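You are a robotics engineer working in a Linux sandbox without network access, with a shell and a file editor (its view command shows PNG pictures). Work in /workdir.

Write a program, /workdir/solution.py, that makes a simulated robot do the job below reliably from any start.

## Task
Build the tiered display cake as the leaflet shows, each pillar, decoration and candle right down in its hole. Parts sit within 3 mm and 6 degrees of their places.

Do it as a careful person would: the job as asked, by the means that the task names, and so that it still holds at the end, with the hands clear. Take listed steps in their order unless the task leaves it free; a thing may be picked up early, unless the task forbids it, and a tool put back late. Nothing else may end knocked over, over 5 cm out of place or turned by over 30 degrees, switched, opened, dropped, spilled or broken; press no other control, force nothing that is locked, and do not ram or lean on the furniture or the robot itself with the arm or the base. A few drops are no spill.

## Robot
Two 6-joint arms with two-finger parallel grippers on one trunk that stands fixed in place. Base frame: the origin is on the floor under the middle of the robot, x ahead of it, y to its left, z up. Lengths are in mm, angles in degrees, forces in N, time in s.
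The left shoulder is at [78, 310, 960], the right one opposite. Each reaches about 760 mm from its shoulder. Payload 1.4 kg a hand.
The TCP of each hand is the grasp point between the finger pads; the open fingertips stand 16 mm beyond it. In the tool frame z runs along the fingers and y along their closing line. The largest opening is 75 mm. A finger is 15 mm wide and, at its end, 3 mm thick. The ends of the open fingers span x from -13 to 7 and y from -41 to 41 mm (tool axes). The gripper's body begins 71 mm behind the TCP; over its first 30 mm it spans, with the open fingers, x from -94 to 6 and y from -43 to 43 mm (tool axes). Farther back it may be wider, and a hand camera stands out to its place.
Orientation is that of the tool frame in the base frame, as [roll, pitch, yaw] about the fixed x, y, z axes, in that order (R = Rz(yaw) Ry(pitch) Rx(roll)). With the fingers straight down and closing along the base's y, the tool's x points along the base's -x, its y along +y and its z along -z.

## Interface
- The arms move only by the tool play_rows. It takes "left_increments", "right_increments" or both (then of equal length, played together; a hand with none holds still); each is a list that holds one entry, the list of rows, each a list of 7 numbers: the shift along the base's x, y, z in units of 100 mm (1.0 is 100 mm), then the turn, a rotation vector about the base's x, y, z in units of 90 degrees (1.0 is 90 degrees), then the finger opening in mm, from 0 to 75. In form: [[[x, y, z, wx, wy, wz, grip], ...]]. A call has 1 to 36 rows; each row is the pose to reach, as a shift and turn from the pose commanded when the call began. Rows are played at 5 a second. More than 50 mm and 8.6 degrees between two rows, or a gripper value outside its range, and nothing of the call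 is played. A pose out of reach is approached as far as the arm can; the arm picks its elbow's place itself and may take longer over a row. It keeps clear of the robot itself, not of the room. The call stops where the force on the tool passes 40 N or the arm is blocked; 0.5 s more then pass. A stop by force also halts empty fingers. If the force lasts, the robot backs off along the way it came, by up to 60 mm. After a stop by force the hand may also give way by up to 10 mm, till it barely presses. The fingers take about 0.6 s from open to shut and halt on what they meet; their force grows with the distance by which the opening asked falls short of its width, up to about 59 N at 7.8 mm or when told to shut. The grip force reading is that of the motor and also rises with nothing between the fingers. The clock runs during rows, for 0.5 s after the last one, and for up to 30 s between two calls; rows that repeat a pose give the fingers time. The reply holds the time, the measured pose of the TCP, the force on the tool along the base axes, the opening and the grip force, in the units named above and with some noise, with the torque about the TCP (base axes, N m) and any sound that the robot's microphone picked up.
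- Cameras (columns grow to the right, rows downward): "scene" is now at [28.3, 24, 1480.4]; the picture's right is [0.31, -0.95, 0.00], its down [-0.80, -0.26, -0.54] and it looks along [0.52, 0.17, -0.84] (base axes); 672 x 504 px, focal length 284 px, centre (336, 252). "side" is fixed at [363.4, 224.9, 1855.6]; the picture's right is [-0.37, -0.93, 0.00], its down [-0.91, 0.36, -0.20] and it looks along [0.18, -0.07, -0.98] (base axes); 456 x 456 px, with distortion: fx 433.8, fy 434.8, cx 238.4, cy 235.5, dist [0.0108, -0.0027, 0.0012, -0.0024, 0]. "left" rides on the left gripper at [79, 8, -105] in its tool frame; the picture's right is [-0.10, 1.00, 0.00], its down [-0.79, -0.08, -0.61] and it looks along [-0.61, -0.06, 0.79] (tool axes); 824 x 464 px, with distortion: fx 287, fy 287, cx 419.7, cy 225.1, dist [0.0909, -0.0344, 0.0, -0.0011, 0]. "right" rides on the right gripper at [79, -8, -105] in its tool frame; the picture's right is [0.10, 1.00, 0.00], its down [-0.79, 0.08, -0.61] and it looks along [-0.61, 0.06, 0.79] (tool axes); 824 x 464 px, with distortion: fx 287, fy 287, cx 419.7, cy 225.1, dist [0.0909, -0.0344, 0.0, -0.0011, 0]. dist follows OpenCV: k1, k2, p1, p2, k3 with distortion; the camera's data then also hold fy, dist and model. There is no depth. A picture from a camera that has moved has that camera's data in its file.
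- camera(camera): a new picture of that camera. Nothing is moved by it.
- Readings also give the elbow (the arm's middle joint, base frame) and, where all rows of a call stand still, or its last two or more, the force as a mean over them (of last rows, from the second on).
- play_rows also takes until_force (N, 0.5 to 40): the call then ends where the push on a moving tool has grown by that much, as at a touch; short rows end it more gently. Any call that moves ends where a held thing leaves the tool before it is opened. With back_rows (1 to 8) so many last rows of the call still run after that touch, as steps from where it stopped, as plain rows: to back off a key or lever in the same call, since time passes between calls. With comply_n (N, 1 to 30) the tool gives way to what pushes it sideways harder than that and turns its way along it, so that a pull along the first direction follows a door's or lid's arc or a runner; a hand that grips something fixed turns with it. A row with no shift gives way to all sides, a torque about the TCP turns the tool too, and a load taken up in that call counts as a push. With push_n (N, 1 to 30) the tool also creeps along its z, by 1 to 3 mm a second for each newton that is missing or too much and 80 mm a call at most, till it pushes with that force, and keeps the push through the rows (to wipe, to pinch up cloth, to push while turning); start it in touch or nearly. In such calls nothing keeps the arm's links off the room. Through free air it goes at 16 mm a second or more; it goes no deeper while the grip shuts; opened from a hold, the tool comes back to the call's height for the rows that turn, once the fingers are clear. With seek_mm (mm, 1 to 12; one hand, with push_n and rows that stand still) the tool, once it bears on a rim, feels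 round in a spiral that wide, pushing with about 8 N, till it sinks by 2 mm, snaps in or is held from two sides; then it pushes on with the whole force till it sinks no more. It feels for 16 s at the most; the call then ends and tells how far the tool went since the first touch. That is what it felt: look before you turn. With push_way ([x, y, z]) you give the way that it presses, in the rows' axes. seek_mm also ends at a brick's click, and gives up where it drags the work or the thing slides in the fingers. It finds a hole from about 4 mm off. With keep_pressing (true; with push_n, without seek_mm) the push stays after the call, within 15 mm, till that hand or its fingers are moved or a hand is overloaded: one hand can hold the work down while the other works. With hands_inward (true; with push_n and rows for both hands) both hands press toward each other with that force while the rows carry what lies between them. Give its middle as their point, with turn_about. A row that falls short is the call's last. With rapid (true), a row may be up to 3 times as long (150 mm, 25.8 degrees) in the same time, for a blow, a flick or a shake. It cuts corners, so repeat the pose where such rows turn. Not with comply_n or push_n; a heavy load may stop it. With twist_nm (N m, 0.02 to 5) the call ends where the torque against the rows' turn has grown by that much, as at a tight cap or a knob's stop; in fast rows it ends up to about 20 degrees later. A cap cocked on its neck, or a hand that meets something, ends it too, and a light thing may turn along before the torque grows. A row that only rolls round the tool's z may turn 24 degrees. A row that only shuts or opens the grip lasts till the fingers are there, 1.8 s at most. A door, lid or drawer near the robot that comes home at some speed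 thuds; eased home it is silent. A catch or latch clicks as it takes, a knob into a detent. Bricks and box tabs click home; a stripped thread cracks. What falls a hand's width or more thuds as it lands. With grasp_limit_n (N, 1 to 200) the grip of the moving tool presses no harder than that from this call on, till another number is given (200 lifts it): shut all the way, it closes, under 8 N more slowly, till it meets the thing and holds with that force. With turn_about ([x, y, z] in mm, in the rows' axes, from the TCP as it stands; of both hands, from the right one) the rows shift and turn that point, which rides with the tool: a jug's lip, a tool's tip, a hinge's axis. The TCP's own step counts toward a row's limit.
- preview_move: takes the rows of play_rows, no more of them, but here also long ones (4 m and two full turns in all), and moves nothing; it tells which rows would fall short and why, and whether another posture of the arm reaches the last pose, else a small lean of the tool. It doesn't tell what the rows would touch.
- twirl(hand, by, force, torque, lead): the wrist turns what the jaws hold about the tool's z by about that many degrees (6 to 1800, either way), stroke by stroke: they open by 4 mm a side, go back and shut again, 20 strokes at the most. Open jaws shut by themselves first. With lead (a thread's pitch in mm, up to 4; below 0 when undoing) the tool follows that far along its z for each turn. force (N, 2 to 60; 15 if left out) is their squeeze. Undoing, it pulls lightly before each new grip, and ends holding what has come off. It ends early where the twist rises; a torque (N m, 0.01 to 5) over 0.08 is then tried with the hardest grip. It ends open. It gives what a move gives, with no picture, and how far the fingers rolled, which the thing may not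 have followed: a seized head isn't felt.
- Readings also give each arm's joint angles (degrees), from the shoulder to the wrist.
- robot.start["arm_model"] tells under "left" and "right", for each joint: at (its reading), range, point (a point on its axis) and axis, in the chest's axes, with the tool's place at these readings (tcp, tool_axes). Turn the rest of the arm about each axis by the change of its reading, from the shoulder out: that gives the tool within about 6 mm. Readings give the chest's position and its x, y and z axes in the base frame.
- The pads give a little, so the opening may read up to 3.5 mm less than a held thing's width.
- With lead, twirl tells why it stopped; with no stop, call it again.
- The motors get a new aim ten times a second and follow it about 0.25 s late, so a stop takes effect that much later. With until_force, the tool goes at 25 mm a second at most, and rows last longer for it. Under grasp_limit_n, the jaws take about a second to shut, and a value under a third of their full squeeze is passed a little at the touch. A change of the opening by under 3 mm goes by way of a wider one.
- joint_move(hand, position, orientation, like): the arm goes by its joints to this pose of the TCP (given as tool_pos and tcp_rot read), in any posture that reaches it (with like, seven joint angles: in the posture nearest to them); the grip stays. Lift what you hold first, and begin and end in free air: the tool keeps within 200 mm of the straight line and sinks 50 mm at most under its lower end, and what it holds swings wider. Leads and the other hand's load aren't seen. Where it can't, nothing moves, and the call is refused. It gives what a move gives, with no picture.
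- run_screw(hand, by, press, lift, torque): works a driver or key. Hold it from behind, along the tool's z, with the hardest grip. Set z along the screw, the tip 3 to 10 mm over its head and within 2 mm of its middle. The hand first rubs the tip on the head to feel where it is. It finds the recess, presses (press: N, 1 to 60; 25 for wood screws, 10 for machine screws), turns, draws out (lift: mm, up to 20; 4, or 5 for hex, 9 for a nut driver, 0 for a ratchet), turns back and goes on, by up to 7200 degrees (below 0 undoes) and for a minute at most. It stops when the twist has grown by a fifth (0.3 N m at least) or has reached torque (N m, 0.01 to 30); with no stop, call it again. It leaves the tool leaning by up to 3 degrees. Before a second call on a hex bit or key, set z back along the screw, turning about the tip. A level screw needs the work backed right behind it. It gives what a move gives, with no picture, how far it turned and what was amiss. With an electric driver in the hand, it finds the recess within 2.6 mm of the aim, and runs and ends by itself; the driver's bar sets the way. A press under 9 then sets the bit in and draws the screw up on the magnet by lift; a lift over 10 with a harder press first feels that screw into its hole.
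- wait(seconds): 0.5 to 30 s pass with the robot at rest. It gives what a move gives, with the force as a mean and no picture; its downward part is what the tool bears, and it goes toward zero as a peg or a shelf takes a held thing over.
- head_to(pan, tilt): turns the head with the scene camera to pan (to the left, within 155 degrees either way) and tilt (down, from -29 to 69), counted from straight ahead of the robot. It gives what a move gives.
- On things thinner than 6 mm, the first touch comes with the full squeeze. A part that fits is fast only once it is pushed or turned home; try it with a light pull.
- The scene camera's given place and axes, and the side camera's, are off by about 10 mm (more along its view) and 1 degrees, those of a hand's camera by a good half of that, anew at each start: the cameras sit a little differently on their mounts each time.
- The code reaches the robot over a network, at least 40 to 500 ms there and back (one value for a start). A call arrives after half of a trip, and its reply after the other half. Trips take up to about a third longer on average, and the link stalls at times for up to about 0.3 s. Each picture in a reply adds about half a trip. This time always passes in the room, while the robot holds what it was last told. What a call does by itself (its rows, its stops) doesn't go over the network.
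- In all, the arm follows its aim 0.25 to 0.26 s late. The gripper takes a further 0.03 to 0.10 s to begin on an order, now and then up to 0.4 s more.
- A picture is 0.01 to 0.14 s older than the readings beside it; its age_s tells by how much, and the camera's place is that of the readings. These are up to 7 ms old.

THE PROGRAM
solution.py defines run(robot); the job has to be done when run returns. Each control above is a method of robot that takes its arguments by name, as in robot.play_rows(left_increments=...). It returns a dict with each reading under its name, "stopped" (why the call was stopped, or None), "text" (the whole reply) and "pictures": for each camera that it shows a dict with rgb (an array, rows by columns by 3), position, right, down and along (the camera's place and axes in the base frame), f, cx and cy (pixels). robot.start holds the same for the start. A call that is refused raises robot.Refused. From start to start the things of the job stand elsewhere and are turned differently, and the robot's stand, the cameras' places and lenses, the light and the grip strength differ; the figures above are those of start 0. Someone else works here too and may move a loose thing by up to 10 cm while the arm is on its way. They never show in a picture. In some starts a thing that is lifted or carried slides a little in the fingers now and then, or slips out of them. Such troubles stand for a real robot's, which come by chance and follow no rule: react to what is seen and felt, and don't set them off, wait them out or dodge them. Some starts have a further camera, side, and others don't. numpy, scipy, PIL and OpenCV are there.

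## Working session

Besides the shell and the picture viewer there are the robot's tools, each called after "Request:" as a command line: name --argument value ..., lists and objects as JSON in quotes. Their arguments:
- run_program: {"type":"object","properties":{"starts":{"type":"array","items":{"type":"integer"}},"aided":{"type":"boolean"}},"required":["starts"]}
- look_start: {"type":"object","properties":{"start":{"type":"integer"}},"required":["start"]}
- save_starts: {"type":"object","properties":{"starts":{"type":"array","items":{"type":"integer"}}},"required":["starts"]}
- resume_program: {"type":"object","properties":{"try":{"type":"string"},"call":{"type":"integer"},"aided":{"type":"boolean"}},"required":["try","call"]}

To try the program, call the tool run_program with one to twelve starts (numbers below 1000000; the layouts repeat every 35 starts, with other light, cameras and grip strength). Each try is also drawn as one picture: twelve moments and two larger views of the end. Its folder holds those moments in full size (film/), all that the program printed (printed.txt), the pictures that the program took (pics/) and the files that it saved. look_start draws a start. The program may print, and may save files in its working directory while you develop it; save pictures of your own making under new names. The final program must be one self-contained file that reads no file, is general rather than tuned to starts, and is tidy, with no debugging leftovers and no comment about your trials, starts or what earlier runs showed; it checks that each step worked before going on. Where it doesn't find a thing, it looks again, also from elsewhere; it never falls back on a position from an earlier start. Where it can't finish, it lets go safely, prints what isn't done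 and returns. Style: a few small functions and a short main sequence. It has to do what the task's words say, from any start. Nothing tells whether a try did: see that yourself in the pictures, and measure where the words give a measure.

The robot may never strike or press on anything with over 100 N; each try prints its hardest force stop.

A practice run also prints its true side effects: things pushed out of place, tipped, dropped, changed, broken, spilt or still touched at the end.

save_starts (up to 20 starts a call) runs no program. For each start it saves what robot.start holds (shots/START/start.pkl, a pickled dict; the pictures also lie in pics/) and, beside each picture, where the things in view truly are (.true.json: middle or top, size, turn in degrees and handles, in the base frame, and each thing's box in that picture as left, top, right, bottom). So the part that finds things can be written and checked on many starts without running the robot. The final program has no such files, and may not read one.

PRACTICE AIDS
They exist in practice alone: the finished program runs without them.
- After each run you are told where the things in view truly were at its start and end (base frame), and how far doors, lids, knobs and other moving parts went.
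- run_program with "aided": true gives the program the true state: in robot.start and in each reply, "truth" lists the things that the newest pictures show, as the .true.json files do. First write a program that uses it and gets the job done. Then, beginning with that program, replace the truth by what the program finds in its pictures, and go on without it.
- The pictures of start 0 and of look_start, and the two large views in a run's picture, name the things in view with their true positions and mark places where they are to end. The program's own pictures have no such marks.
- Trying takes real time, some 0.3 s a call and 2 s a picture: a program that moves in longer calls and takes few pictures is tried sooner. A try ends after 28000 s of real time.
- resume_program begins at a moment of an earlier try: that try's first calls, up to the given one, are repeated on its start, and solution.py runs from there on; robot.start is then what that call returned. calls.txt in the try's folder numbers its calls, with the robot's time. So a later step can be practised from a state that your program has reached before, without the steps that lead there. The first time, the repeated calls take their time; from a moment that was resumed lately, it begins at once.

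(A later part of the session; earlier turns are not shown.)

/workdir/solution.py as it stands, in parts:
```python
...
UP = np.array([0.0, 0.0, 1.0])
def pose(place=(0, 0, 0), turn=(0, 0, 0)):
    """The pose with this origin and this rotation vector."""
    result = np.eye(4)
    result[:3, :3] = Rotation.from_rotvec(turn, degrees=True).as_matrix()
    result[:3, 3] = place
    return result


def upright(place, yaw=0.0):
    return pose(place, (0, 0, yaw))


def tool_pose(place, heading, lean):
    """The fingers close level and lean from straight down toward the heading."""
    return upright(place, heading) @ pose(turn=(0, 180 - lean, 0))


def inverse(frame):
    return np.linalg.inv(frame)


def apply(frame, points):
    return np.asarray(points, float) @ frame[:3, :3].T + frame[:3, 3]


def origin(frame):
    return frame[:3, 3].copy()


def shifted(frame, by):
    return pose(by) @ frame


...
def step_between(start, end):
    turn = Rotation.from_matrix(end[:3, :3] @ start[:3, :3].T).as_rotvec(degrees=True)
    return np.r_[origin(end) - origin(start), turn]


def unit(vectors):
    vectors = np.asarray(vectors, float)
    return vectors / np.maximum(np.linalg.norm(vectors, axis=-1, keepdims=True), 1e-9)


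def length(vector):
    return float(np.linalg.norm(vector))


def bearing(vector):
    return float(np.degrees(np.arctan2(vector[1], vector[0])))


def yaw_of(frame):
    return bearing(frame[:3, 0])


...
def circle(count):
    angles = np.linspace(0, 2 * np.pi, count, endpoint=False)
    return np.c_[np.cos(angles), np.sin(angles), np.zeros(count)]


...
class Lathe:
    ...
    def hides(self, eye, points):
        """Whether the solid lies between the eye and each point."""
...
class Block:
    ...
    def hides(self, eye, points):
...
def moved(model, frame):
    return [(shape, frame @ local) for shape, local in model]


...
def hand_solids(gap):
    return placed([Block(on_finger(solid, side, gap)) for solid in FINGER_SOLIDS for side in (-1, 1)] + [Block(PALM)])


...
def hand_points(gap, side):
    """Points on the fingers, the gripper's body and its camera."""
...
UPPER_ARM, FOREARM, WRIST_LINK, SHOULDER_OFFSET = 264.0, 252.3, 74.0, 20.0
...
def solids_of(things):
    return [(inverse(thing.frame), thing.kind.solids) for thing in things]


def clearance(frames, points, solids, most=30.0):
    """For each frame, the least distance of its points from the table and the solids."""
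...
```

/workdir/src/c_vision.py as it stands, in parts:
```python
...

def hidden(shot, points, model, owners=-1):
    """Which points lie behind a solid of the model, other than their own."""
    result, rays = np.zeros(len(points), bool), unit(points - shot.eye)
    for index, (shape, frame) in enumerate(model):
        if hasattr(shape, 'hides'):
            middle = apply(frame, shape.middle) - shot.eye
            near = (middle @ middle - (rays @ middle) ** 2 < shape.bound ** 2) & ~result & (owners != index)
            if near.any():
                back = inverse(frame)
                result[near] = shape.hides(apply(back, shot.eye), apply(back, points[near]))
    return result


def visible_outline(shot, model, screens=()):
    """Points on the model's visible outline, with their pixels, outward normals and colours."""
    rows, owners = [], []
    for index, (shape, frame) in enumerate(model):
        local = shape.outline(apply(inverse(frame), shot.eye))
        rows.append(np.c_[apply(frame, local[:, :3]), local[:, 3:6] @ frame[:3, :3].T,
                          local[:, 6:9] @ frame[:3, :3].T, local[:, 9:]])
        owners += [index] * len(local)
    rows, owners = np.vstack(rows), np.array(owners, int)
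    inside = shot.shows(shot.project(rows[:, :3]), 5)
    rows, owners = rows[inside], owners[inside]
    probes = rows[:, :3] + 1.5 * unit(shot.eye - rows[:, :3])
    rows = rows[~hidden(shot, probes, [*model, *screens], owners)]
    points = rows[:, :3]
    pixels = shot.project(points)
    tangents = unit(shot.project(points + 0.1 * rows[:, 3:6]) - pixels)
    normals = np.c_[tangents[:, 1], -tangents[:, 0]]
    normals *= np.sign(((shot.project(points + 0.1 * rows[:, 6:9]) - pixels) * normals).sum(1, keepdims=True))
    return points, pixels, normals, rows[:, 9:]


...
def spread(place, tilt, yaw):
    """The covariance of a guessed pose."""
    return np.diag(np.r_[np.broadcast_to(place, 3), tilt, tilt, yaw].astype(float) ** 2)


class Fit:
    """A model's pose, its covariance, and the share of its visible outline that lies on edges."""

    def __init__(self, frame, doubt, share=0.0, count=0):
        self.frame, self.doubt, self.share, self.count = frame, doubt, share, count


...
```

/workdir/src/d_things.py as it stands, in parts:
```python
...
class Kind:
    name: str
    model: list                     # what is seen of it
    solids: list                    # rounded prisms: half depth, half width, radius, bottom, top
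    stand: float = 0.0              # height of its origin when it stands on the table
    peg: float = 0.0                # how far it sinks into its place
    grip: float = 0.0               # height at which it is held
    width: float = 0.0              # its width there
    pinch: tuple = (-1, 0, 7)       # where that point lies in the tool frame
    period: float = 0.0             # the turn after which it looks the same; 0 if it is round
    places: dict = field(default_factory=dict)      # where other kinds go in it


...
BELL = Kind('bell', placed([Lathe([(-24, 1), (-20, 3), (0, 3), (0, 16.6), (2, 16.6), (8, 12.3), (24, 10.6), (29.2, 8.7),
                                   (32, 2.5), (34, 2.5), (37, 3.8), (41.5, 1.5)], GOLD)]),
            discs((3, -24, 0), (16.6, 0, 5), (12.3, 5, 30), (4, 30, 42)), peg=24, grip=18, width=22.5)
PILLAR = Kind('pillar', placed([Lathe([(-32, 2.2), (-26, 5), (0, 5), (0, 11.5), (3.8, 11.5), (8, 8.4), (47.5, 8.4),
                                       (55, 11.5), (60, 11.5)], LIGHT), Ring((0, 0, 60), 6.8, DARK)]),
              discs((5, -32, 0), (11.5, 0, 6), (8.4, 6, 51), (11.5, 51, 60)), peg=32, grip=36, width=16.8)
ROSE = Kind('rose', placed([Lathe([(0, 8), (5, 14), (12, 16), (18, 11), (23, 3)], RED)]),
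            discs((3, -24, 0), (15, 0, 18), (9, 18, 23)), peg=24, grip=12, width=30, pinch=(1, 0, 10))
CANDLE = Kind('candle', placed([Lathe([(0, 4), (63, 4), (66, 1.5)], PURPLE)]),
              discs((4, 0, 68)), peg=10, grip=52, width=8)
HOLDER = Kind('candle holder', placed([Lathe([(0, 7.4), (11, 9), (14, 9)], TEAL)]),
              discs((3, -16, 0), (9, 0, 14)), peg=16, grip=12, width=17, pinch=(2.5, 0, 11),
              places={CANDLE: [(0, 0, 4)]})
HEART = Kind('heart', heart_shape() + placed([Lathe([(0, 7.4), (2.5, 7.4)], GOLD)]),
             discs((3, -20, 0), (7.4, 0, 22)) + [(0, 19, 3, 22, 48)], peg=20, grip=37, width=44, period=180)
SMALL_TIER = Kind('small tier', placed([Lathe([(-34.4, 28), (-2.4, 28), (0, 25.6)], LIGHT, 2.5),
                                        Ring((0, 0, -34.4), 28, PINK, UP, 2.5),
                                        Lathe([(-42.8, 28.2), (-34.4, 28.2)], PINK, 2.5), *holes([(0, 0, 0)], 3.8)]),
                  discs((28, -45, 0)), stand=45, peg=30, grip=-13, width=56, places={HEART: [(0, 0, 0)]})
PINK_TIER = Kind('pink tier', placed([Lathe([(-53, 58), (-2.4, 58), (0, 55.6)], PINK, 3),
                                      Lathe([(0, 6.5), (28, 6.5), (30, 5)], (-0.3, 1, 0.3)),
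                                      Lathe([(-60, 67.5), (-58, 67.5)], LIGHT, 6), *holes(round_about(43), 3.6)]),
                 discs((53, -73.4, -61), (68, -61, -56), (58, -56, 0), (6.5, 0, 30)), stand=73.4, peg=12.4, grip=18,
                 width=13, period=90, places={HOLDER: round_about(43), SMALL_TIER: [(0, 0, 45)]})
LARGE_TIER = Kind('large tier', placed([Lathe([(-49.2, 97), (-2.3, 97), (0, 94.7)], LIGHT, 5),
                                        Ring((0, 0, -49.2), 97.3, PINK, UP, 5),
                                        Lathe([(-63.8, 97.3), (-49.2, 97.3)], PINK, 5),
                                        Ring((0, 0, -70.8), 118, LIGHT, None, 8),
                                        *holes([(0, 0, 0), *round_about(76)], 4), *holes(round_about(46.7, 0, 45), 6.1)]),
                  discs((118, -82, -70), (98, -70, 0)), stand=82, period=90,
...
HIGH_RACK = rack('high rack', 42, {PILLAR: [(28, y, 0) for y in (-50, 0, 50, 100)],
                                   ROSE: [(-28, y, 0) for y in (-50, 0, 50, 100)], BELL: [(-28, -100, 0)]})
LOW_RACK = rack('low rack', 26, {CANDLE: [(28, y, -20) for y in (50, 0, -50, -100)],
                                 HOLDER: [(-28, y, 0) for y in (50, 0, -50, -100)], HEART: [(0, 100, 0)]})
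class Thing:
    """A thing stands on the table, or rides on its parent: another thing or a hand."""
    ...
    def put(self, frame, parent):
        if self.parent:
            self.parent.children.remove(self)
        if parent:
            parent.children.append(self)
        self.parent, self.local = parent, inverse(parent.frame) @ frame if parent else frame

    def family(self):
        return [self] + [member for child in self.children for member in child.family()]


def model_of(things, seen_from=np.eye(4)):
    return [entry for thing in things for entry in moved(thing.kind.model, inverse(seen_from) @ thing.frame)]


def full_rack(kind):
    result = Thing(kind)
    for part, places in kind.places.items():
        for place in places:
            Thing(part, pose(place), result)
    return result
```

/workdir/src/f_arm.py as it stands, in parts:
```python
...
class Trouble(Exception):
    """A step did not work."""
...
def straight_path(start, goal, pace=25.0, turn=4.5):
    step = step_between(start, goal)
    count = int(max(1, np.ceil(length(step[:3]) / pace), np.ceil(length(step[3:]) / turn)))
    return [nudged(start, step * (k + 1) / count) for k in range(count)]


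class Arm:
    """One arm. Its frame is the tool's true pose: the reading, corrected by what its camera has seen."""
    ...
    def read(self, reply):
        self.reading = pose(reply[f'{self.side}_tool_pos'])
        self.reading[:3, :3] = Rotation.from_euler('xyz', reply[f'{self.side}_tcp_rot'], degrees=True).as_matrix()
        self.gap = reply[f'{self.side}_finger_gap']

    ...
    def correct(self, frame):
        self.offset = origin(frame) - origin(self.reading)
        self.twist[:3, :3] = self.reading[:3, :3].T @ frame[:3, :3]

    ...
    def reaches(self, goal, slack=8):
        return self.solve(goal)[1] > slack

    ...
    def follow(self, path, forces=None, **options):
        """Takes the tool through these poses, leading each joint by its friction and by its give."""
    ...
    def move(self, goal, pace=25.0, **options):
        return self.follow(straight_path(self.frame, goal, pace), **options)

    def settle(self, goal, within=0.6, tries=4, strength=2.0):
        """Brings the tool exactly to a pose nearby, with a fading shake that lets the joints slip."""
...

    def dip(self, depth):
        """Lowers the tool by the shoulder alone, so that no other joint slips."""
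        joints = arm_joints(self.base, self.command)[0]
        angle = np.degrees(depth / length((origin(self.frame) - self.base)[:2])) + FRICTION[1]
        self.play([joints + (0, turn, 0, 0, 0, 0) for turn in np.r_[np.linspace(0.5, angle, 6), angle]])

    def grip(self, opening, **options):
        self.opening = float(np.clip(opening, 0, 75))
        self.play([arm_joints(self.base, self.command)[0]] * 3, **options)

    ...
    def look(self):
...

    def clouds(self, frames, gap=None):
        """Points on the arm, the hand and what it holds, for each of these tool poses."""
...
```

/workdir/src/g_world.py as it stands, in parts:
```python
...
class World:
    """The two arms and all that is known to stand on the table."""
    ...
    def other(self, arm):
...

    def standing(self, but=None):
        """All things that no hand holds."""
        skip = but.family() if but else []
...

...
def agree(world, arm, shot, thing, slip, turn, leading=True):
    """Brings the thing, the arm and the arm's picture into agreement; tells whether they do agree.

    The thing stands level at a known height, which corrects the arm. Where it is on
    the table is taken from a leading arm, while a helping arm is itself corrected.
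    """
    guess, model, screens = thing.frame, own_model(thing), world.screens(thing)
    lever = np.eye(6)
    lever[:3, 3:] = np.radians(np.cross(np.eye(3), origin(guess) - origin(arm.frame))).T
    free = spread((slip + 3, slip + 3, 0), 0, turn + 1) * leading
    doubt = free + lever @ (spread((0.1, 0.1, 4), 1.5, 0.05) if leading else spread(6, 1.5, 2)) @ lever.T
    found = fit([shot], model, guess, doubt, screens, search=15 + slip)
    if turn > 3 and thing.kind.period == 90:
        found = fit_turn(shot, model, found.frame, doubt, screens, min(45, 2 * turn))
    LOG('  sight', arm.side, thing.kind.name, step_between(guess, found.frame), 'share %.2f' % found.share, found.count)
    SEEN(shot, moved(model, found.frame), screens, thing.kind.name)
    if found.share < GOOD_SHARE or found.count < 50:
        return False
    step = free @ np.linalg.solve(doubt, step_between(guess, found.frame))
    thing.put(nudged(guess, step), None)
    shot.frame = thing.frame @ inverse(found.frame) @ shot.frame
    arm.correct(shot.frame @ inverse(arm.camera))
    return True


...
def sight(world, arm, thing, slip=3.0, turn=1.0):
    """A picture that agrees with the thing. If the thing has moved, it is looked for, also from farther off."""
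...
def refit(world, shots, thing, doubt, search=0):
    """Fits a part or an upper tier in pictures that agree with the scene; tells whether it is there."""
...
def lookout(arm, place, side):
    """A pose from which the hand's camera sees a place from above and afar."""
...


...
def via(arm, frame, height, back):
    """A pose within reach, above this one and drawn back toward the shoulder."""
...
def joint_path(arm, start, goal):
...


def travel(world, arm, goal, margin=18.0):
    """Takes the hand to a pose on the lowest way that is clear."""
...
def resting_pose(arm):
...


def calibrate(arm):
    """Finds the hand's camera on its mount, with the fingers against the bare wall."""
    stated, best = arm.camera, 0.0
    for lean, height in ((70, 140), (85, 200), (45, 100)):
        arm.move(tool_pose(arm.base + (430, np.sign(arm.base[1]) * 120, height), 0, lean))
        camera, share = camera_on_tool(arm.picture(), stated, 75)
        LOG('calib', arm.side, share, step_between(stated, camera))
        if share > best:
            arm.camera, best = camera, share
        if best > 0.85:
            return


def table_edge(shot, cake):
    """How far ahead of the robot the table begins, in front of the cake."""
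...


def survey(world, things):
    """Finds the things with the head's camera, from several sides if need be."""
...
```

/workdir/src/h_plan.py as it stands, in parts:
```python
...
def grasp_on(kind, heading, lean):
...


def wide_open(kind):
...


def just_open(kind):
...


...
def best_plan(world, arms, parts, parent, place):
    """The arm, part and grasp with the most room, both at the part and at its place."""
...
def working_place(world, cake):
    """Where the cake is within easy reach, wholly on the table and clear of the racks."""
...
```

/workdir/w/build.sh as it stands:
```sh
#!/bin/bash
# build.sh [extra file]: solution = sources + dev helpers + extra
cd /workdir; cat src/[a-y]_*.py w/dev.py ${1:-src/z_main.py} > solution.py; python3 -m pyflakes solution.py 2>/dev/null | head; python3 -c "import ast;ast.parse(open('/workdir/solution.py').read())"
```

```bash
cd /workdir && python3 - <<'EOF'
import re
def sub(f,a,b,n=1):
    s=open(f).read(); assert s.count(a)>=1,(f,a); open(f,'w').write(s.replace(a,b) if n==0 else s.replace(a,b,n))
sub('src/c_vision.py','''class Fit:''','''def carried(doubt, pivot, frame):
    """A covariance given at a pivot, as it tells on a frame that rides with it."""
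    lever = np.eye(6)
    lever[:3, 3:] = np.radians(np.cross(np.eye(3), origin(frame) - origin(pivot))).T
    return lever @ doubt @ lever.T


class Fit:''')
sub('src/g_world.py','''    lever = np.eye(6)
    lever[:3, 3:] = np.radians(np.cross(np.eye(3), origin(guess) - origin(arm.frame))).T
''','')
sub('src/g_world.py','''free + lever @ (spread((0.1, 0.1, 4), 1.5, 0.05) if leading else spread(6, 1.5, 2)) @ lever.T''',
 '''free + carried(spread((0.1, 0.1, 4), 1.5, 0.05) if leading else spread(6, 1.5, 2), arm.frame, guess)''')
sub('src/g_world.py','''def calibrate(arm):''','''def rest(world, arm):
    if length(origin(arm.frame) - origin(resting_pose(arm))) > 40:
        travel(world, arm, resting_pose(arm))
    arm.correct(arm.reading)


def calibrate(arm):''')
sub('src/d_things.py','''    places: dict = field(default_factory=dict)      # where other kinds go in it
''','''    squeeze: float = 18.0           # N
    places: dict = field(default_factory=dict)      # where other kinds go in it

    @property
    def bottom(self):
        return min(solid[3] for solid in self.solids)

    @property
    def top(self):
        return max(solid[4] for solid in self.solids)
''')
sub('src/d_things.py',"grip=-13, width=56,","grip=-13, width=56, squeeze=25,")
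sub('src/d_things.py',"width=13, period=90,","width=13, period=90, squeeze=45,")
EOF
cat > src/i_pick.py <<'EOF'


# ---------------------------------------------------------------- picking up

def in_its_hole(part):
    return carried(spread((0.7, 0.7, 0.7), 1.5, 0.5), part.frame, part.frame)


def in_the_hand(arm, part, slide=1.0):
    """How a held part may have slid and swung between the pads."""
    axes = np.kron(np.eye(2), arm.frame[:3, :3])
    doubt = np.diag(np.array([2 * slide, 0.5, 2 * slide, 0.8, 3 * slide, 0.8]) ** 2)
    return carried(axes @ doubt @ axes.T, arm.frame @ pose(part.kind.pinch), part.frame)


def locate(world, arm, part, slip, turn):
    """Sights what a part stands in, and then the part itself."""
    shot = sight(world, arm, part.root, slip, turn)
    if part.parent and not refit(world, [shot], part, in_its_hole(part)):
        raise Trouble(f'the {part.kind.name} is not where it was')


def holds(arm, kind):
    return -5 < arm.gap - kind.width < 4


def grasp(world, arm, part, hold):
    """Closes the hand on a part, with the tool at this pose in the part's frame."""
    kind = part.kind
    above = kind.top - kind.grip + 22
    arm.grip(wide_open(kind))
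    travel(world, arm, shifted(part.frame @ hold, (above + 15) * UP))
    locate(world, arm, part, 12, 6)
    arm.settle(shifted(part.frame @ hold, above * UP), within=3, tries=1)
    locate(world, arm, part, 3, 1)
    arm.move(shifted(part.frame @ hold, 3 * UP), pace=10)
    for _ in range(4):
        locate(world, arm, part, 2, 1)
        LOG(' grasp miss', step_between(part.frame @ hold, arm.frame))
        if length(origin(part.frame @ hold) - origin(arm.frame)) < 1.3:
            break
        arm.settle(part.frame @ hold, within=0.8, tries=2)
    before = arm.frame
    arm.grip(0, grasp_limit_n=kind.squeeze)
    LOG(' gripped', kind.name, arm.gap, step_between(before, arm.frame), arm.reply[arm.side + '_finger_force'])
    if not holds(arm, kind):
        let_go(world, arm, kind, above)
        raise Trouble(f'the fingers missed the {kind.name}')


def let_go(world, arm, kind, rise):
    arm.grip(just_open(kind))
    arm.move(via(arm, arm.frame, arm.frame[2, 3] + rise, 0), pace=8)


def pick(world, plan):
    arm, part = plan.arm, plan.part
    grasp(world, arm, part, plan.grasp)
    rise, lying = part.sunk + 15, origin(part.frame)
    part.put(part.frame, arm)
    part.local = shifted(part.local, (0, -apply(part.local, part.kind.grip * UP)[1], 0))
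    top = shifted(arm.frame, rise * UP)
    arm.move(top, pace=6)
    LOG(' lifted', arm.gap, step_between(top, arm.frame), np.array(arm.reply[arm.side + '_contact_force']))
    arm.settle(top, within=3, tries=3)
    if not holds(arm, part.kind) or not refit(world, [arm.look()], part, in_the_hand(arm, part), search=8):
        raise Trouble(f'the {part.kind.name} is not in the hand')
EOF
cat > src/j_place.py <<'EOF'


# ---------------------------------------------------------------- putting in place

def seat_of(plan, lift=0.0):
    return shifted(plan.parent.frame @ plan.seat, lift * UP)


def tool_for(plan, lift):
    """The tool's pose with the held part this far over its seat."""
    return seat_of(plan, lift) @ inverse(plan.part.local)


def tip_offset(plan):
    """Where the part's lower end is, counted from where it belongs."""
    tip = plan.part.kind.bottom * UP
    return apply(plan.part.frame, tip) - apply(seat_of(plan), tip)


def side_view(world, plan):
    """A pose from which the other hand's camera sees the part over its place, across the first one's view."""
    arm, helper, kind = plan.arm, world.other(plan.arm), plan.part.kind
    tool, hovering = tool_for(plan, kind.peg + HOVER), seat_of(plan, kind.peg + HOVER)
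    target = apply(hovering, kind.bottom * UP)
    frames = []
    for turn, down, far, skew in product(range(-45, 46, 15), (10, 22, 35), (220, 280, 350, 430), (-25, 0, 25)):
        heading = bearing(target - helper.base) + turn
        frame = tool_pose(apply(upright(target, heading) @ pose(turn=(0, down, 0)), (-far, 0, 0)), heading + skew, 72 - down)
        frame = frame @ pose(-origin(helper.camera))
        if helper.reaches(frame, 15):
            frames.append(frame)
    if not frames:
        return None
    solids = solids_of(world.standing()) + arm.solids(tool) + arm.solids(shifted(tool, 60 * UP))
    room = clearance(helper.clouds(frames), solids, 40)
    marks = apply(hovering, [(x, y, z) for x, y, _ in 5 * circle(4) for z in np.linspace(kind.bottom, kind.top, 5)])
    screens, best = moved(hand_solids(arm.gap), tool) + model_of(world.standing()), (0, None)
    for frame in (frame for frame, spare in zip(frames, room) if spare > 30):
        eye = origin(frame @ helper.camera)
        across = np.cross(unit(target - eye), unit(target - origin(tool @ arm.camera)))
        worth = length(across) * np.mean(~hidden(eye, marks, screens)) ** 2 / (length(target - eye) + 200)
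        best = max(best, (worth, frame), key=lambda entry: entry[0])
    LOG(' side view', len(frames), best[0] * 500)
    return best[1]


def watch(world, plan, helper, slip=1.0):
    """Measures the held part and its place anew, from both hands if there is a helper."""
    arm, part, root = plan.arm, plan.part, plan.parent.root
    if not holds(arm, part.kind):
        raise Trouble(f'the {part.kind.name} slipped out of the hand')
    shots = [sight(world, arm, root, slip, slip / 2)]
    if helper:
        shot = helper.look()
        shots += [shot] if agree(world, helper, shot, root, 2 * slip, 0, leading=False) else []
    if plan.parent is not root:
        refit(world, shots, plan.parent, in_its_hole(plan.parent))
    if not (refit(world, shots, part, in_the_hand(arm, part))
            or refit(world, shots, part, in_the_hand(arm, part, 3), search=25)):
        raise Trouble(f'the {part.kind.name} is not to be seen in the hand')
    LOG(' tip', tip_offset(plan), 'tilt', step_between(seat_of(plan), part.frame)[3:])
    return tip_offset(plan)


def line_up(world, plan, helper):
    """Brings the part's lower end right over its hole."""
    arm, lift = plan.arm, plan.part.kind.peg + HOVER
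    aim = lift * UP - arm.drift(apply(seat_of(plan), plan.part.kind.bottom * UP)) * HOVER
    for _ in range(5):
        arm.settle(shifted(tool_for(plan, 0), aim))
        miss = watch(world, plan, helper) - aim
        if length(miss * (1, 1, 0.4)) < 0.8:
            return


def lowest_lift(world, plan):
    """How far over its seat the part is when the opening fingers are about to touch something."""
    lifts = np.arange(0.0, plan.part.kind.peg - 3)
    frames = [tool_for(plan, lift) for lift in lifts]
    cloud = clouds(frames, hand_points(just_open(plan.part.kind), plan.arm.side))
    clear = clearance(cloud, solids_of(world.standing())) > 1
    return lifts[clear.argmax()] if clear.any() else lifts[-1]


def insert(world, plan, helper):
    """Lowers the part into its hole; tells whether it went in."""
    arm, peg = plan.arm, plan.part.kind.peg
    line_up(world, plan, helper)
    arm.dip(HOVER + 7)
    if watch(world, plan, helper)[2] < peg - 4:
        lift = lowest_lift(world, plan)
        arm.move(tool_for(plan, lift), pace=5)
        arm.settle(tool_for(plan, lift), tries=1)
        if watch(world, plan, helper)[2] < min(lift + 4, peg - 3):
            return True
    arm.move(tool_for(plan, peg + HOVER + 3), pace=6)
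    return False


def place(world, plan):
    arm, part, helper = plan.arm, plan.part, world.other(plan.arm)
    kind = part.kind
    travel(world, arm, via(arm, tool_for(plan, kind.peg + 30), 0, 0))
    watch(world, plan, None, 12)
    arm.move(tool_for(plan, kind.peg + 14), pace=10)
    view = side_view(world, plan)
    if view is None:
        helper = None
    else:
        travel(world, helper, view)
    watch(world, plan, helper, 8)
    if not any(insert(world, plan, helper) for _ in range(4)):
        raise Trouble(f'the {kind.name} did not go into its place')
    part.put(seat_of(plan), plan.parent)
    let_go(world, arm, kind, kind.top - kind.grip + 22)
    shots = [sight(world, arm, part.root, 3, 2)]
    if helper:
        shot = helper.look()
        shots += [shot] if agree(world, helper, shot, part.root, 4, 0, leading=False) else []
    seen = refit(world, shots, part, spread((1, 1, 3), 2.5, 2), search=0)
    LOG('SEATED', kind.name, seen, step_between(seat_of(plan), part.frame))
    rest(world, world.other(arm))


def empty_places(world, parent, kind):
    """The parent's places that still lack a part of this kind, the farthest first."""
    taken = [origin(child.local)[:2] for child in parent.children if child.kind is kind]
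    empty = [spot for spot in parent.kind.places[kind] if all(length(at - spot[:2]) > 15 for at in taken)]
    return sorted(empty, key=lambda spot: -length(apply(parent.frame, spot) - world.left.base))


def fill(world, parent, kind):
    for spot in empty_places(world, parent, kind):
        parts = [thing for thing in world.standing() if thing.kind is kind and thing.root is not parent.root]
        plan = best_plan(world, world.arms, parts, parent, spot)
        LOG('PLAN', kind.name, plan.arm.side, np.array(plan.note), origin(plan.part.frame))
        rest(world, world.other(plan.arm))
        pick(world, plan)
        place(world, plan)
        CHECK(world, kind.name)
EOF
cat > src/k_shift.py <<'EOF'


# ---------------------------------------------------------------- shifting the cake

SLIDING = 3.0       # N


def draw_near(world, cake):
    """Draws the large tier within easy reach, by the bell in its middle."""
    arm, bell = world.left, cake.children[0]
    goal = working_place(world, cake)
    hold = inverse(bell.frame) @ pose(origin(bell.frame)) @ grasp_on(BELL, bearing(goal - arm.base), 40)
    grasp(world, arm, bell, hold)
    for _ in range(3):
        way = (goal - origin(cake.frame)) * (1, 1, 0)
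        if length(way) < 8:
            break
        start, path = arm.frame, straight_path(arm.frame, shifted(arm.frame, way), 6)
        arm.follow(path, [SLIDING * unit(way) - UP] * len(path))
        arm.settle(arm.frame, within=5, tries=1)
        cake.put(shifted(cake.frame, (origin(arm.frame) - origin(start)) * (1, 1, 0)), None)
        sight(world, arm, cake, 8, 4)
        LOG('DRAWN', origin(cake.frame), yaw_of(cake.frame), 'goal', goal)
    let_go(world, arm, BELL, 46)
EOF
cat > src/z_main.py <<'EOF'


def prepare(world):
    for arm in world.arms:
        calibrate(arm)
        arm.follow(joint_path(arm, arm.frame, resting_pose(arm)))
    things = [Thing(LARGE_TIER), Thing(PINK_TIER), Thing(SMALL_TIER), full_rack(HIGH_RACK), full_rack(LOW_RACK)]
    world.table_edge = table_edge(survey(world, things), origin(things[0].frame))
    world.things = things
    travel(world, world.left, lookout(world.left, origin(things[0].frame), 0))
    sight(world, world.left, things[0], 15, 40)
    world.home = things[0].frame


def run(robot):
    world = START(robot)
    if not world.things:
        prepare(world)
        CHECK(world, 'prepared')
    cake, pink, small = world.things[:3]
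    if empty_places(world, cake, BELL):
        fill(world, cake, BELL)
        draw_near(world, cake)
        CHECK(world, 'drawn')
    fill(world, cake, PILLAR)
    fill(world, cake, ROSE)
    fill(world, cake, PINK_TIER)
    fill(world, pink, SMALL_TIER)
    fill(world, pink, HOLDER)
    for holder in [child for child in pink.children if child.kind is HOLDER]:
        fill(world, holder, CANDLE)
    fill(world, small, HEART)
EOF
python3 - <<'EOF'
def sub(f,a,b,n=1):
    s=open(f).read(); assert s.count(a)>=1,(f,a); open(f,'w').write(s.replace(a,b) if n==0 else s.replace(a,b,n))
sub('/workdir/src/c_vision.py','''def hidden(shot, points, model, owners=-1):''','''def hidden(eye, points, model, owners=-1):''')
sub('/workdir/src/c_vision.py','''unit(points - shot.eye)
    for index''','''unit(points - eye)
    for index''')
sub('/workdir/src/c_vision.py','''shape.middle) - shot.eye''','''shape.middle) - eye''')
sub('/workdir/src/c_vision.py','''shape.hides(apply(back, shot.eye),''','''shape.hides(apply(back, eye),''')
sub('/workdir/src/c_vision.py','''~hidden(shot, probes''','''~hidden(shot.eye, probes''')
sub('/workdir/src/f_arm.py','''    def dip(self, depth):''','''    def drift(self, point):
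        """How far a point of the tool strays sideways for each millimetre of a dip."""
        out = (point - self.base) * (1, 1, 0)
        return unit(out) * (point[2] - self.base[2]) / (length(out) - SHOULDER_OFFSET)

    def dip(self, depth):''')
EOF
cat > w/dev.py <<'EOF'

import pickle, time, base64, os, traceback
_T0=time.time(); _C=[0]; _CLK=[0]
def LOG(*a):
    with np.printoptions(suppress=True,precision=1,linewidth=200,floatmode='fixed'): print(*[('%.2f'%x if isinstance(x,float) else x) for x in a],file=open('log.txt','a'))
_N=[0]
def SEEN(shot,model,screens,name):
    _N[0]+=1; pix=visible_outline(shot,model,screens)[1]
    pickle.dump(dict(name=name,rgb=cv2.imencode('.jpg',shot.rgb.astype(np.uint8)[...,::-1],[1,97])[1],frame=shot.frame,focal=shot.focal,centre=shot.centre,dist=shot.dist,pix=pix,frames=[f for _,f in model][:1]),open('seen%04d.pkl'%_N[0],'wb')); LOG('      #%d'%_N[0])
class _Counted:
    def __init__(s,r): s.r=r; s.start=r.start; s.Refused=r.Refused
    def __getattr__(s,n):
        def f(**k):
            _C[0]+=1; out=getattr(s.r,n)(**k); _CLK[0]=out.get('time_s',_CLK[0])
            if out.get('stopped'): LOG('STOPPED',_C[0],out['stopped'])
            if 'sound' in out and out['sound']: LOG('SOUND',_C[0],out['sound'])
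            return out
        return f
_KINDS=lambda:{k.name:k for k in globals().values() if isinstance(k,Kind)}
def CHECK(world,name):
    every=[]
    for t in world.things+[c for a in world.arms for c in a.children]:
        every+=[m for m in t.family() if m not in every]
    ix=lambda p: None if p is None else p.side if isinstance(p,Arm) else every.index(p)
    st=dict(call=_C[0],things=[(t.kind.name,t.local,ix(t.parent)) for t in every],roots=[every.index(t) for t in world.things],
        arms=[{k:v for k,v in vars(a).items() if k not in('robot','children','root','reply')} for a in world.arms],
        rest={k:v for k,v in vars(world).items() if k not in('robot','left','right','arms','things')})
    pickle.dump(st,open('state%04d.pkl'%_C[0],'wb')); LOG('CHECK',name,'call',_C[0],'sim',_CLK[0],'real %.0f cpu %.0f'%(time.time()-_T0,time.process_time()))
RESUME=None
def START(robot):
    if not RESUME: return World(_Counted(robot))
    st=pickle.loads(base64.b64decode(RESUME)); W=World.__new__(World); W.robot=_Counted(robot); _C[0]=st['call']; W.arms=[]
    for d in st['arms']:
        a=Arm.__new__(Arm); vars(a).update(d,robot=W.robot,children=[],root=a); W.arms.append(a)
    W.left,W.right=W.arms=tuple(W.arms); K=_KINDS(); every=[Thing(K[n]) for n,_,_ in st['things']]
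    for t,(n,l,p) in zip(every,st['things']):
        t.local=l; t.parent=None if p is None else getattr(W,p) if isinstance(p,str) else every[p]
        if t.parent: t.parent.children.append(t)
    W.things=[every[i] for i in st['roots']]; vars(W).update(st['rest']); return W
EOF
cat > w/resume.sh <<'EOF'
#!/bin/bash
# resume.sh RUN CALL [extra]: build with that state
cd /workdir; w/build.sh $3; python3 - "$1" "$2" <<'PY'
import sys,glob,base64
f=sorted(glob.glob('/workdir/runs/%s*'%sys.argv[1]))[-1]+'/state%04d.pkl'%int(sys.argv[2])
s=open('/workdir/solution.py').read().replace('RESUME=None','RESUME=%r'%base64.b64encode(open(f,'rb').read())); open('/workdir/solution.py','w').write(s)
PY
EOF
chmod +x w/resume.sh
sed 's/^    fill(world, cake, ROSE)/    return/' src/z_main.py > w/x.py; w/build.sh w/x.py
```

```text
(no output)
```

Request:
run_program --starts '[0]'

```text
start 0: the program crashed; ended at 364 s after 125 calls; force stops 0; side effects: dc pillar3 is still touched; picture: runs/018_start0/film.png
truly, at the start (base frame, mm): large cake tier middle [548.0, 180.0, 781.0], turned -94.0 degrees; cake pillar middle [504.0, 609.0, 796.0], turned -92.0 degrees; sugar rose middle [448.0, 611.0, 781.0], turned -92.0 degrees; candle holder middle [478.0, -231.0, 765.0], turned -91.0 degrees; cake candle middle [534.0, -232.0, 780.0], turned -91.0 degrees; cake pillar middle [503.0, 559.0, 796.0], turned -92.0 degrees; sugar rose middle [447.0, 561.0, 781.0], turned -92.0 degrees; candle holder middle [479.0, -181.0, 765.0], turned -91.0 degrees; cake candle middle [535.0, -182.0, 780.0], turned -91.0 degrees; cake pillar middle [501.0, 509.0, 796.0], turned -92.0 degrees; sugar rose middle [445.0, 511.0, 781.0], turned -92.0 degrees; candle holder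 middle [480.0, -131.0, 765.0], turned -91.0 degrees; cake candle middle [536.0, -132.0, 780.0], turned -91.0 degrees; cake pillar middle [500.0, 459.0, 796.0], turned -92.0 degrees; sugar rose middle [444.0, 461.0, 781.0], turned -92.0 degrees; candle holder middle [481.0, -81.0, 765.0], turned -91.0 degrees
truly, at the end (base frame, mm): large cake tier middle [474.0, 193.0, 781.0], turned -94.0 degrees; cake pillar middle [504.0, 609.0, 796.0], turned -92.0 degrees; sugar rose middle [448.0, 611.0, 781.0], turned -92.0 degrees; candle holder middle [478.0, -231.0, 765.0], turned -91.0 degrees; cake candle middle [534.0, -232.0, 780.0], turned -91.0 degrees; cake pillar middle [503.0, 559.0, 796.0], turned -92.0 degrees; sugar rose middle [447.0, 561.0, 781.0], turned -92.0 degrees; candle holder middle [479.0, -181.0, 765.0], turned -91.0 degrees; cake candle middle [535.0, -182.0, 780.0], turned -91.0 degrees; cake pillar middle [501.0, 509.0, 796.0], turned -92.0 degrees; sugar rose middle [445.0, 511.0, 781.0], turned -92.0 degrees; candle holder middle [480.0, -131.0, 765.0], turned -91.0 degrees; cake candle middle [536.0, -132.0, 780.0], turned -91.0 degrees; cake pillar middle [502.0, 458.0, 845.0], turned -96.0 degrees; sugar rose middle [444.0, 461.0, 781.0], turned -92.0 degrees; candle holder middle [481.0, -81.0, 765.0], turned -91.0 degrees
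Traceback (most recent call last):
  File "solution.py", line 1447, in run
    fill(world, cake, PILLAR)
    ~~~~^^^^^^^^^^^^^^^^^^^^^
  File "solution.py", line 1357, in fill
    pick(world, plan)
    ~~~~^^^^^^^^^^^^^
  File "solution.py", line 1219, in pick
    raise Trouble(f'the {part.kind.name} is not in the hand')
<run_path>.Trouble: the pillar is not in the hand
```

```bash
cd /workdir; cat runs/018_start0/log.txt | tr -d '\n' | sed 's/      #/ #/g' | head -0; cat > w/log.sh <<'EOF'
#!/bin/bash
# log.sh RUN : log with picture numbers joined to their lines
d=$(ls -d /workdir/runs/$1* | tail -1); awk '/^      #/{printf " %s",$1; next}{printf "%s%s",(NR>1?"\n":""),$0}END{print ""}' $d/log.txt | sed 's/  */ /g; s/\[ /[/g'
EOF
chmod +x w/log.sh; w/log.sh 018
```

```text
calib left 0.99 [-6.2 -3.7 11.2 -0.1 0.0 0.1]
calib right 0.94 [6.9 -2.7 1.0 0.1 0.3 -0.1]
find large tier [549.4 166.5 826.1] -4.18 0.94 560
find pink tier [689.4 399.9 814.0] -7.96 0.97 378
find small tier [655.4 -56.1 785.2] 0.00 0.84 205
find high rack [477.9 500.0 783.0] -1.97 0.98 1327
find low rack [511.1 -148.4 767.7] -1.67 0.97 800
 travel left [366.1 216.5 1030.0] rise 0 0 spare 12.0 [30.0 30.0] 18
 sight left large tier [5.5 4.9 7.6 -0.0 -1.8 -1.2] share 0.95 542 #1
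CHECK prepared call 10 sim 41.00 real 37 cpu 19
PLAN bell left [40.0 30.0 -7.5 10.3 14.3] [446.5 401.0 782.0]
 travel left [441.9 398.5 865.7] rise 0 0 spare 12.0 [30.0 30.0] 14
 sight left high rack [-2.8 14.3 3.0 0.4 -0.1 -0.8] share 0.76 1302 #2
 refit bell 1 [-0.1 0.0 0.2 -0.1 0.1 -0.0] share 0.93 128 sd [0.4 0.3 0.4 0.7 0.9 0.5] #3
 settle [0.5 -0.1 -1.3 -0.1 0.1 -0.2]
 sight left high rack [0.4 -0.3 0.8 0.2 -0.1 -0.1] share 0.76 1279 #4
 refit bell 1 [-0.2 -0.0 0.1 0.0 0.2 -0.0] share 0.90 130 sd [0.4 0.2 0.4 0.6 1.0 0.5] #5
 sight left high rack [0.3 -0.9 -0.3 0.0 -0.2 0.0] share 0.70 815 #6
 refit bell 1 [-0.0 -0.0 0.0 -0.1 0.0 0.0] share 0.82 142 sd [0.5 0.3 0.2 0.6 1.0 0.5] #7
 grasp miss [-4.0 -0.3 0.8 -0.1 0.9 -0.0]
 settle [-2.3 -0.1 -1.3 -0.0 0.5 -0.1]
 settle [1.7 0.4 0.8 0.1 -0.1 0.1]
 sight left high rack [-0.4 1.1 0.4 0.1 0.1 0.2] share 0.67 840 #8
 refit bell 1 [0.1 0.1 -0.1 -0.0 0.3 -0.0] share 0.79 143 sd [0.5 0.3 0.2 0.6 0.9 0.5] #9
 grasp miss [1.5 -0.6 0.6 0.0 -0.6 -0.1]
 settle [-1.3 -0.3 -0.8 0.0 0.1 0.1]
 settle [0.2 0.6 -0.1 -0.2 -0.0 0.1]
 sight left high rack [-0.1 -0.0 -0.0 -0.1 -0.1 -0.1] share 0.69 821 #10
 refit bell 1 [0.1 0.1 -0.1 -0.1 0.3 -0.0] share 0.83 143 sd [0.5 0.3 0.2 0.6 0.9 0.5] #11
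 grasp miss [0.3 0.5 -0.0 -0.0 -0.2 0.1]
 gripped bell 23.20 [1.6 1.2 2.6 0.2 -0.7 0.1] 15.80
 lifted 23.30 [1.4 -0.8 2.1 0.1 -0.4 -0.1] [0.8 0.7 -3.2]
 settle [-1.3 -0.6 -0.8 -0.0 0.2 -0.0]
 refit bell 1 [0.2 0.1 0.4 0.6 -0.6 0.0] share 0.60 166 sd [0.8 0.4 0.4 0.8 1.3 0.8] #12
 travel left [545.7 172.2 901.0] rise 30 0 spare 5.6 [14.7 30.0] 15
 sight left large tier [-0.3 4.3 0.3 0.2 0.5 0.1] share 0.94 228 #13
 refit bell 1 [0.0 -0.1 -0.1 0.4 0.4 0.0] share 0.53 167 sd [1.0 0.3 0.4 0.6 1.4 0.8] #14
 tip [0.1 -4.3 57.0] tilt [-0.1 0.0 -0.4]
 side view 156 0.37
 travel right [472.4 35.8 903.4] rise 0 0 spare 12.0 [30.0 30.0] 29
 sight left large tier [0.7 2.5 0.9 -0.0 -0.2 0.3] share 0.85 248 #15
 sight right large tier [4.9 -1.2 -11.3 0.6 2.6 -0.5] share 0.76 407 #16
 refit bell 2 [0.0 0.0 -0.2 0.3 1.2 -0.0] share 0.63 291 sd [0.3 0.1 0.2 0.4 0.8 0.8] #17 #18
 tip [-3.5 -1.3 37.6] tilt [0.5 1.7 -0.4]
 settle [1.2 0.7 2.7 -0.1 -0.4 0.1]
 settle [0.7 0.2 -0.3 -0.1 -0.0 -0.0]
 settle [-1.2 1.1 -3.3 0.2 0.4 -0.1]
 settle [-0.2 0.4 -0.5 0.1 0.0 0.0]
 sight left large tier [-0.6 -0.6 -0.0 -0.0 -0.1 -0.1] share 0.87 260 #19
 sight right large tier [2.0 0.6 2.0 0.1 -0.1 0.1] share 0.78 403 #20
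 refit bell 2 [-0.3 0.1 -0.0 0.2 0.6 -0.0] share 0.65 285 sd [0.3 0.1 0.2 0.4 0.8 0.8] #21 #22
 tip [1.6 0.8 28.4] tilt [0.3 0.6 0.1]
 settle [0.6 -0.3 1.6 -0.2 -0.2 -0.1]
 settle [-0.5 -0.5 -1.5 0.0 0.4 -0.0]
 settle [0.3 0.2 0.7 0.0 -0.0 0.1]
 sight left large tier [0.1 0.7 0.2 0.1 0.1 0.1] share 0.85 259 #23
 sight right large tier [0.4 -0.6 1.2 0.1 -0.1 0.2] share 0.74 418 #24
 refit bell 2 [-0.1 0.0 0.0 -0.0 -0.0 -0.0] share 0.65 282 sd [0.3 0.1 0.2 0.4 0.8 0.8] #25 #26
 tip [1.7 -0.9 29.5] tilt [-0.1 -0.1 0.1]
 sight left large tier [-0.1 -0.6 -0.9 -0.1 -0.0 -0.0] share 0.83 260 #27
 sight right large tier [0.3 0.5 0.2 0.0 0.0 0.4] share 0.75 407 #28
 refit bell 2 [-0.0 0.0 -0.1 0.1 0.1 -0.0] share 0.69 264 sd [0.3 0.1 0.2 0.4 0.8 0.8] #29 #30
 tip [0.3 -0.5 20.8] tilt [0.2 0.8 0.1]
 settle [-0.0 -0.9 -0.0 0.0 -0.2 -0.1]
 settle [-0.4 -0.3 -0.6 -0.1 0.1 0.1]
 sight left large tier [0.0 0.2 1.0 0.1 -0.0 0.0] share 0.82 260 #31
 sight right large tier [0.3 -0.2 0.7 0.0 -0.1 -0.2] share 0.78 418 #32
 refit bell 2 [-0.5 0.0 -0.5 0.1 0.7 -0.0] share 0.68 283 sd [0.3 0.1 0.2 0.4 0.8 0.8] #33 #34
 tip [0.3 -1.0 26.9] tilt [-0.1 0.8 0.0]
 settle [-1.4 0.7 -1.2 0.1 0.3 0.1]
 settle [0.5 1.1 -0.2 -0.1 -0.1 0.0]
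 settle [0.9 -1.5 1.2 0.0 -0.2 -0.2]
 settle [-1.5 0.5 -0.1 -0.0 0.2 -0.1]
 sight left large tier [-0.1 0.2 0.2 0.0 0.1 -0.0] share 0.86 260 #35
 sight right large tier [0.4 -0.2 0.9 0.0 -0.0 -0.1] share 0.81 423 #36
 refit bell 2 [-0.2 0.0 -0.0 0.1 0.4 -0.0] share 0.65 283 sd [0.3 0.1 0.2 0.4 0.8 0.8] #37 #38
 tip [-0.2 -0.0 28.7] tilt [0.1 0.5 -0.1]
 settle [-0.0 0.1 0.3 -0.1 0.1 0.2]
 sight left large tier [-0.0 -0.3 -0.1 -0.0 -0.0 -0.0] share 0.85 259 #39
 sight right large tier [0.1 0.3 0.2 0.0 -0.0 -0.2] share 0.78 429 #40
 refit bell 2 [0.2 -0.1 -0.1 -0.0 -0.0 0.0] share 0.69 283 sd [0.3 0.1 0.2 0.4 0.8 0.8] #41 #42
 tip [1.7 -0.1 29.3] tilt [-0.1 0.1 0.2]
 sight left large tier [0.1 0.9 -1.1 -0.1 -0.0 -0.0] share 0.82 260 #43
 sight right large tier [0.0 -1.0 0.0 -0.1 0.1 0.1] share 0.78 415 #44
 refit bell 2 [-0.2 0.1 0.0 -0.0 0.1 -0.0] share 0.69 266 sd [0.3 0.1 0.2 0.4 0.8 0.8] #45 #46
 tip [-0.2 0.4 20.5] tilt [0.2 1.1 0.3]
 settle [1.0 -0.4 -0.7 -0.1 -0.0 -0.2]
 settle [-0.3 -0.1 0.3 0.1 0.0 -0.1]
 sight left large tier [-0.1 -0.6 1.0 0.2 0.0 0.1] share 0.83 260 #47
 sight right large tier [0.2 0.8 0.4 0.0 -0.1 0.1] share 0.79 426 #48
 refit bell 2 [0.1 -0.1 0.0 -0.0 -0.1 0.0] share 0.67 283 sd [0.3 0.1 0.2 0.4 0.8 0.8] #49 #50
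 tip [1.6 0.1 28.3] tilt [-0.1 -0.1 -0.2]
 sight left large tier [0.1 0.3 -0.9 -0.1 -0.0 -0.1] share 0.83 258 #51
 sight right large tier [-0.1 -0.4 0.1 0.0 -0.0 -0.2] share 0.78 417 #52
 refit bell 2 [-0.1 -0.0 -0.1 -0.0 0.2 -0.0] share 0.75 252 sd [0.3 0.1 0.2 0.4 0.8 0.8] #53 #54
 tip [-1.1 0.8 17.6] tilt [0.2 1.4 -0.1]
 settle [0.4 0.2 1.3 -0.1 -0.3 0.2]
 sight left large tier [-0.1 -0.6 0.7 0.1 -0.1 0.1] share 0.78 268 #55
 sight right large tier [0.2 0.7 0.1 -0.0 0.0 -0.1] share 0.79 384 #56
 refit bell 2 [0.3 -0.1 0.1 -0.2 0.1 -0.0] share 0.74 206 sd [0.3 0.1 0.2 0.5 0.9 0.8] #57 #58
 tip [0.9 0.5 0.8] tilt [-0.4 -0.2 0.1]
 sight left large tier [0.4 0.1 0.5 -0.3 0.4 -0.6] share 0.84 358 #59
 sight right large tier [-1.1 -0.6 0.2 0.0 -0.1 0.4] share 0.83 521 #60
 refit bell 2 [0.1 0.1 0.1 0.2 -0.2 0.0] share 0.93 272 sd [0.3 0.1 0.2 0.4 0.8 2.0] #61 #62
SEATED bell True [0.1 0.1 0.1 0.2 -0.2 0.0]
 travel right [230.0 -530.0 1050.0] rise 0 0 spare 12.0 [30.0 30.0] 29
CHECK bell call 81 sim 218.90 real 209 cpu 29
 travel left [544.5 179.3 905.8] rise 0 0 spare 6.9 [24.9 30.0] 5
 sight left large tier [0.4 1.0 -1.5 -0.0 0.1 0.1] share 0.95 334 #63
 refit bell 1 [0.2 0.0 -0.1 0.2 0.1 0.0] share 0.98 124 sd [0.4 0.2 0.4 0.5 0.9 0.5] #64
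 settle [-0.4 -0.0 0.0 -0.0 0.1 0.1]
 sight left large tier [-0.2 -1.3 0.3 -0.0 -0.1 -0.2] share 0.85 380 #65
 refit bell 1 [0.2 -0.0 -0.1 0.1 0.1 0.0] share 0.91 130 sd [0.4 0.2 0.3 0.5 1.0 0.5] #66
 sight left large tier [-1.0 -1.1 -0.5 0.1 -0.2 0.6] share 0.77 395 #67
 refit bell 1 [0.2 0.1 0.0 0.1 0.4 0.0] share 0.79 141 sd [0.5 0.2 0.3 0.5 1.0 0.5] #68
 grasp miss [0.4 1.6 3.8 -0.3 -0.2 -0.6]
 settle [0.4 -0.3 0.4 0.0 0.1 -0.0]
 sight left large tier [0.3 0.2 0.3 0.1 -0.0 0.1] share 0.74 397 #69
 refit bell 1 [0.2 0.1 -0.1 -0.4 0.5 0.0] share 0.76 141 sd [0.5 0.2 0.2 0.5 1.0 0.5] #70
 grasp miss [-0.3 -0.7 0.2 0.4 -0.4 -0.1]
 gripped bell 22.90 [1.9 0.2 2.9 -0.2 -0.7 0.1] 13.80
 settle [1.0 0.4 0.6 0.1 -0.3 0.0]
 sight left large tier [1.3 0.5 0.1 0.0 0.1 -0.2] share 0.67 380 #71
DRAWN [474.4 189.8 822.0] -5.06 goal [475.0 187.8 822.0]
CHECK drawn call 96 sim 251.90 real 239 cpu 31
PLAN pillar left [45.0 30.0 -15.0 14.9 19.4] [500.6 462.0 782.0]
 travel left [495.5 459.4 883.2] rise 30 0 spare 8.3 [22.6 26.3] 15
 sight left high rack [-1.6 3.0 1.0 0.3 -0.1 0.0] share 0.80 962 #72
 refit pillar 1 [0.1 0.0 0.3 0.2 -0.5 0.0] share 0.95 176 sd [0.4 0.2 0.3 0.3 0.5 0.5] #73
 settle [0.4 -0.0 -0.2 0.1 -0.1 -0.0]
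 sight left high rack [0.7 -1.2 0.7 0.0 -0.1 -0.3] share 0.77 1017 #74
 refit pillar 1 [0.0 -0.0 0.1 0.1 -0.2 -0.0] share 0.93 184 sd [0.3 0.2 0.2 0.3 0.5 0.5] #75
 sight left high rack [0.2 -0.4 -0.4 0.0 0.3 -0.0] share 0.49 969 #76
find high rack [470.4 463.5 781.6] -3.31 0.40 935
 travel left [305.1 427.0 1030.0] rise 30 0 spare 0.5 [5.6 30.0] 15
find high rack [474.2 509.5 777.9] -2.81 0.81 1224
 sight left high rack [0.4 0.3 -4.7 -0.1 0.3 0.1] share 0.81 1224 #77
 refit pillar 1 [0.1 -0.0 0.1 -0.1 -0.1 -0.0] share 0.89 176 sd [0.6 0.3 0.6 0.5 0.9 0.5] #78
 grasp miss [-191.8 -31.2 215.2 -9.0 17.4 0.2]
 settle [1.4 -0.5 2.7 0.0 -0.4 -0.2]
 settle [-0.6 -0.3 -1.1 0.1 0.2 0.0]
 sight left high rack [-1.4 3.8 3.6 0.1 0.3 0.1] share 0.44 921 #79
find high rack [469.8 509.9 783.1] 7.85 0.18 909
 travel left [306.5 424.6 1030.0] rise 30 0 spare 0.5 [6.7 30.0] 15
find high rack [475.6 510.6 781.8] -2.66 0.81 1217
 sight left high rack [0.1 0.1 -0.4 0.1 -0.1 0.0] share 0.81 1217 #80
 refit pillar 1 [0.2 -0.2 0.1 -0.1 -0.1 -0.0] share 0.93 175 sd [0.6 0.4 0.6 0.5 0.8 0.5] #81
 grasp miss [-190.5 -29.9 212.9 -8.8 18.0 -0.6]
 settle [-1.1 1.0 -1.2 -0.1 0.2 0.3]
 settle [-0.8 -0.7 -1.3 -0.1 0.0 -0.2]
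 sight left high rack [-1.4 5.1 4.4 -0.2 -0.1 -0.2] share 0.44 909 #82
find high rack [424.0 493.1 782.8] -33.50 0.16 352
 travel left [305.8 424.3 1030.0] rise 30 0 spare 0.3 [6.5 30.0] 15
find high rack [475.5 509.9 782.4] -2.53 0.80 1221
 sight left high rack [-0.0 -0.0 0.4 0.1 -0.1 -0.0] share 0.81 1222 #83
 refit pillar 1 [0.1 -0.5 -0.0 0.1 0.0 0.0] share 0.93 174 sd [0.6 0.4 0.6 0.5 0.8 0.5] #84
 grasp miss [-190.4 -30.6 213.0 -9.1 17.9 -0.8]
 settle [0.6 -0.2 0.3 0.1 -0.0 0.0]
 sight left high rack [-1.1 6.0 4.6 -0.2 0.3 -0.1] share 0.49 910 #85
find high rack [461.6 642.1 781.8] -2.18 0.16 544
 travel left [305.2 423.7 1030.0] rise 30 0 spare 0.5 [6.3 30.0] 15
find high rack [475.5 509.3 781.9] -2.58 0.80 1229
 sight left high rack [0.0 0.0 -0.1 -0.0 -0.1 -0.0] share 0.80 1229 #86
 refit pillar 1 [0.1 -0.3 0.0 -0.2 -0.2 -0.0] share 0.94 175 sd [0.6 0.3 0.6 0.5 0.8 0.5] #87
 grasp miss [-187.6 -30.5 211.0 -8.6 17.8 -0.9]
 settle [1.8 0.0 1.8 0.2 -0.3 -0.1]
 settle [-2.2 0.2 0.6 0.0 0.2 0.1]
 gripped pillar 20.50 [0.5 -0.3 0.4 0.0 -0.1 -0.1] 16.10
 lifted 20.50 [0.2 0.5 0.9 -0.0 0.0 0.1] [0.0 -0.4 -2.9]
 settle [1.4 0.4 1.4 0.0 -0.2 -0.2]
 refit pillar 1 [2.8 4.8 3.6 3.7 -2.1 0.2] share 0.31 157 sd [1.7 0.7 0.8 0.7 1.6 0.8] #88
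```

```bash
cd /workdir/w && python3 show.py 018 4 76f 88f 12w 21w 22w 53w 54w 7w
```

```text
(no output)
```

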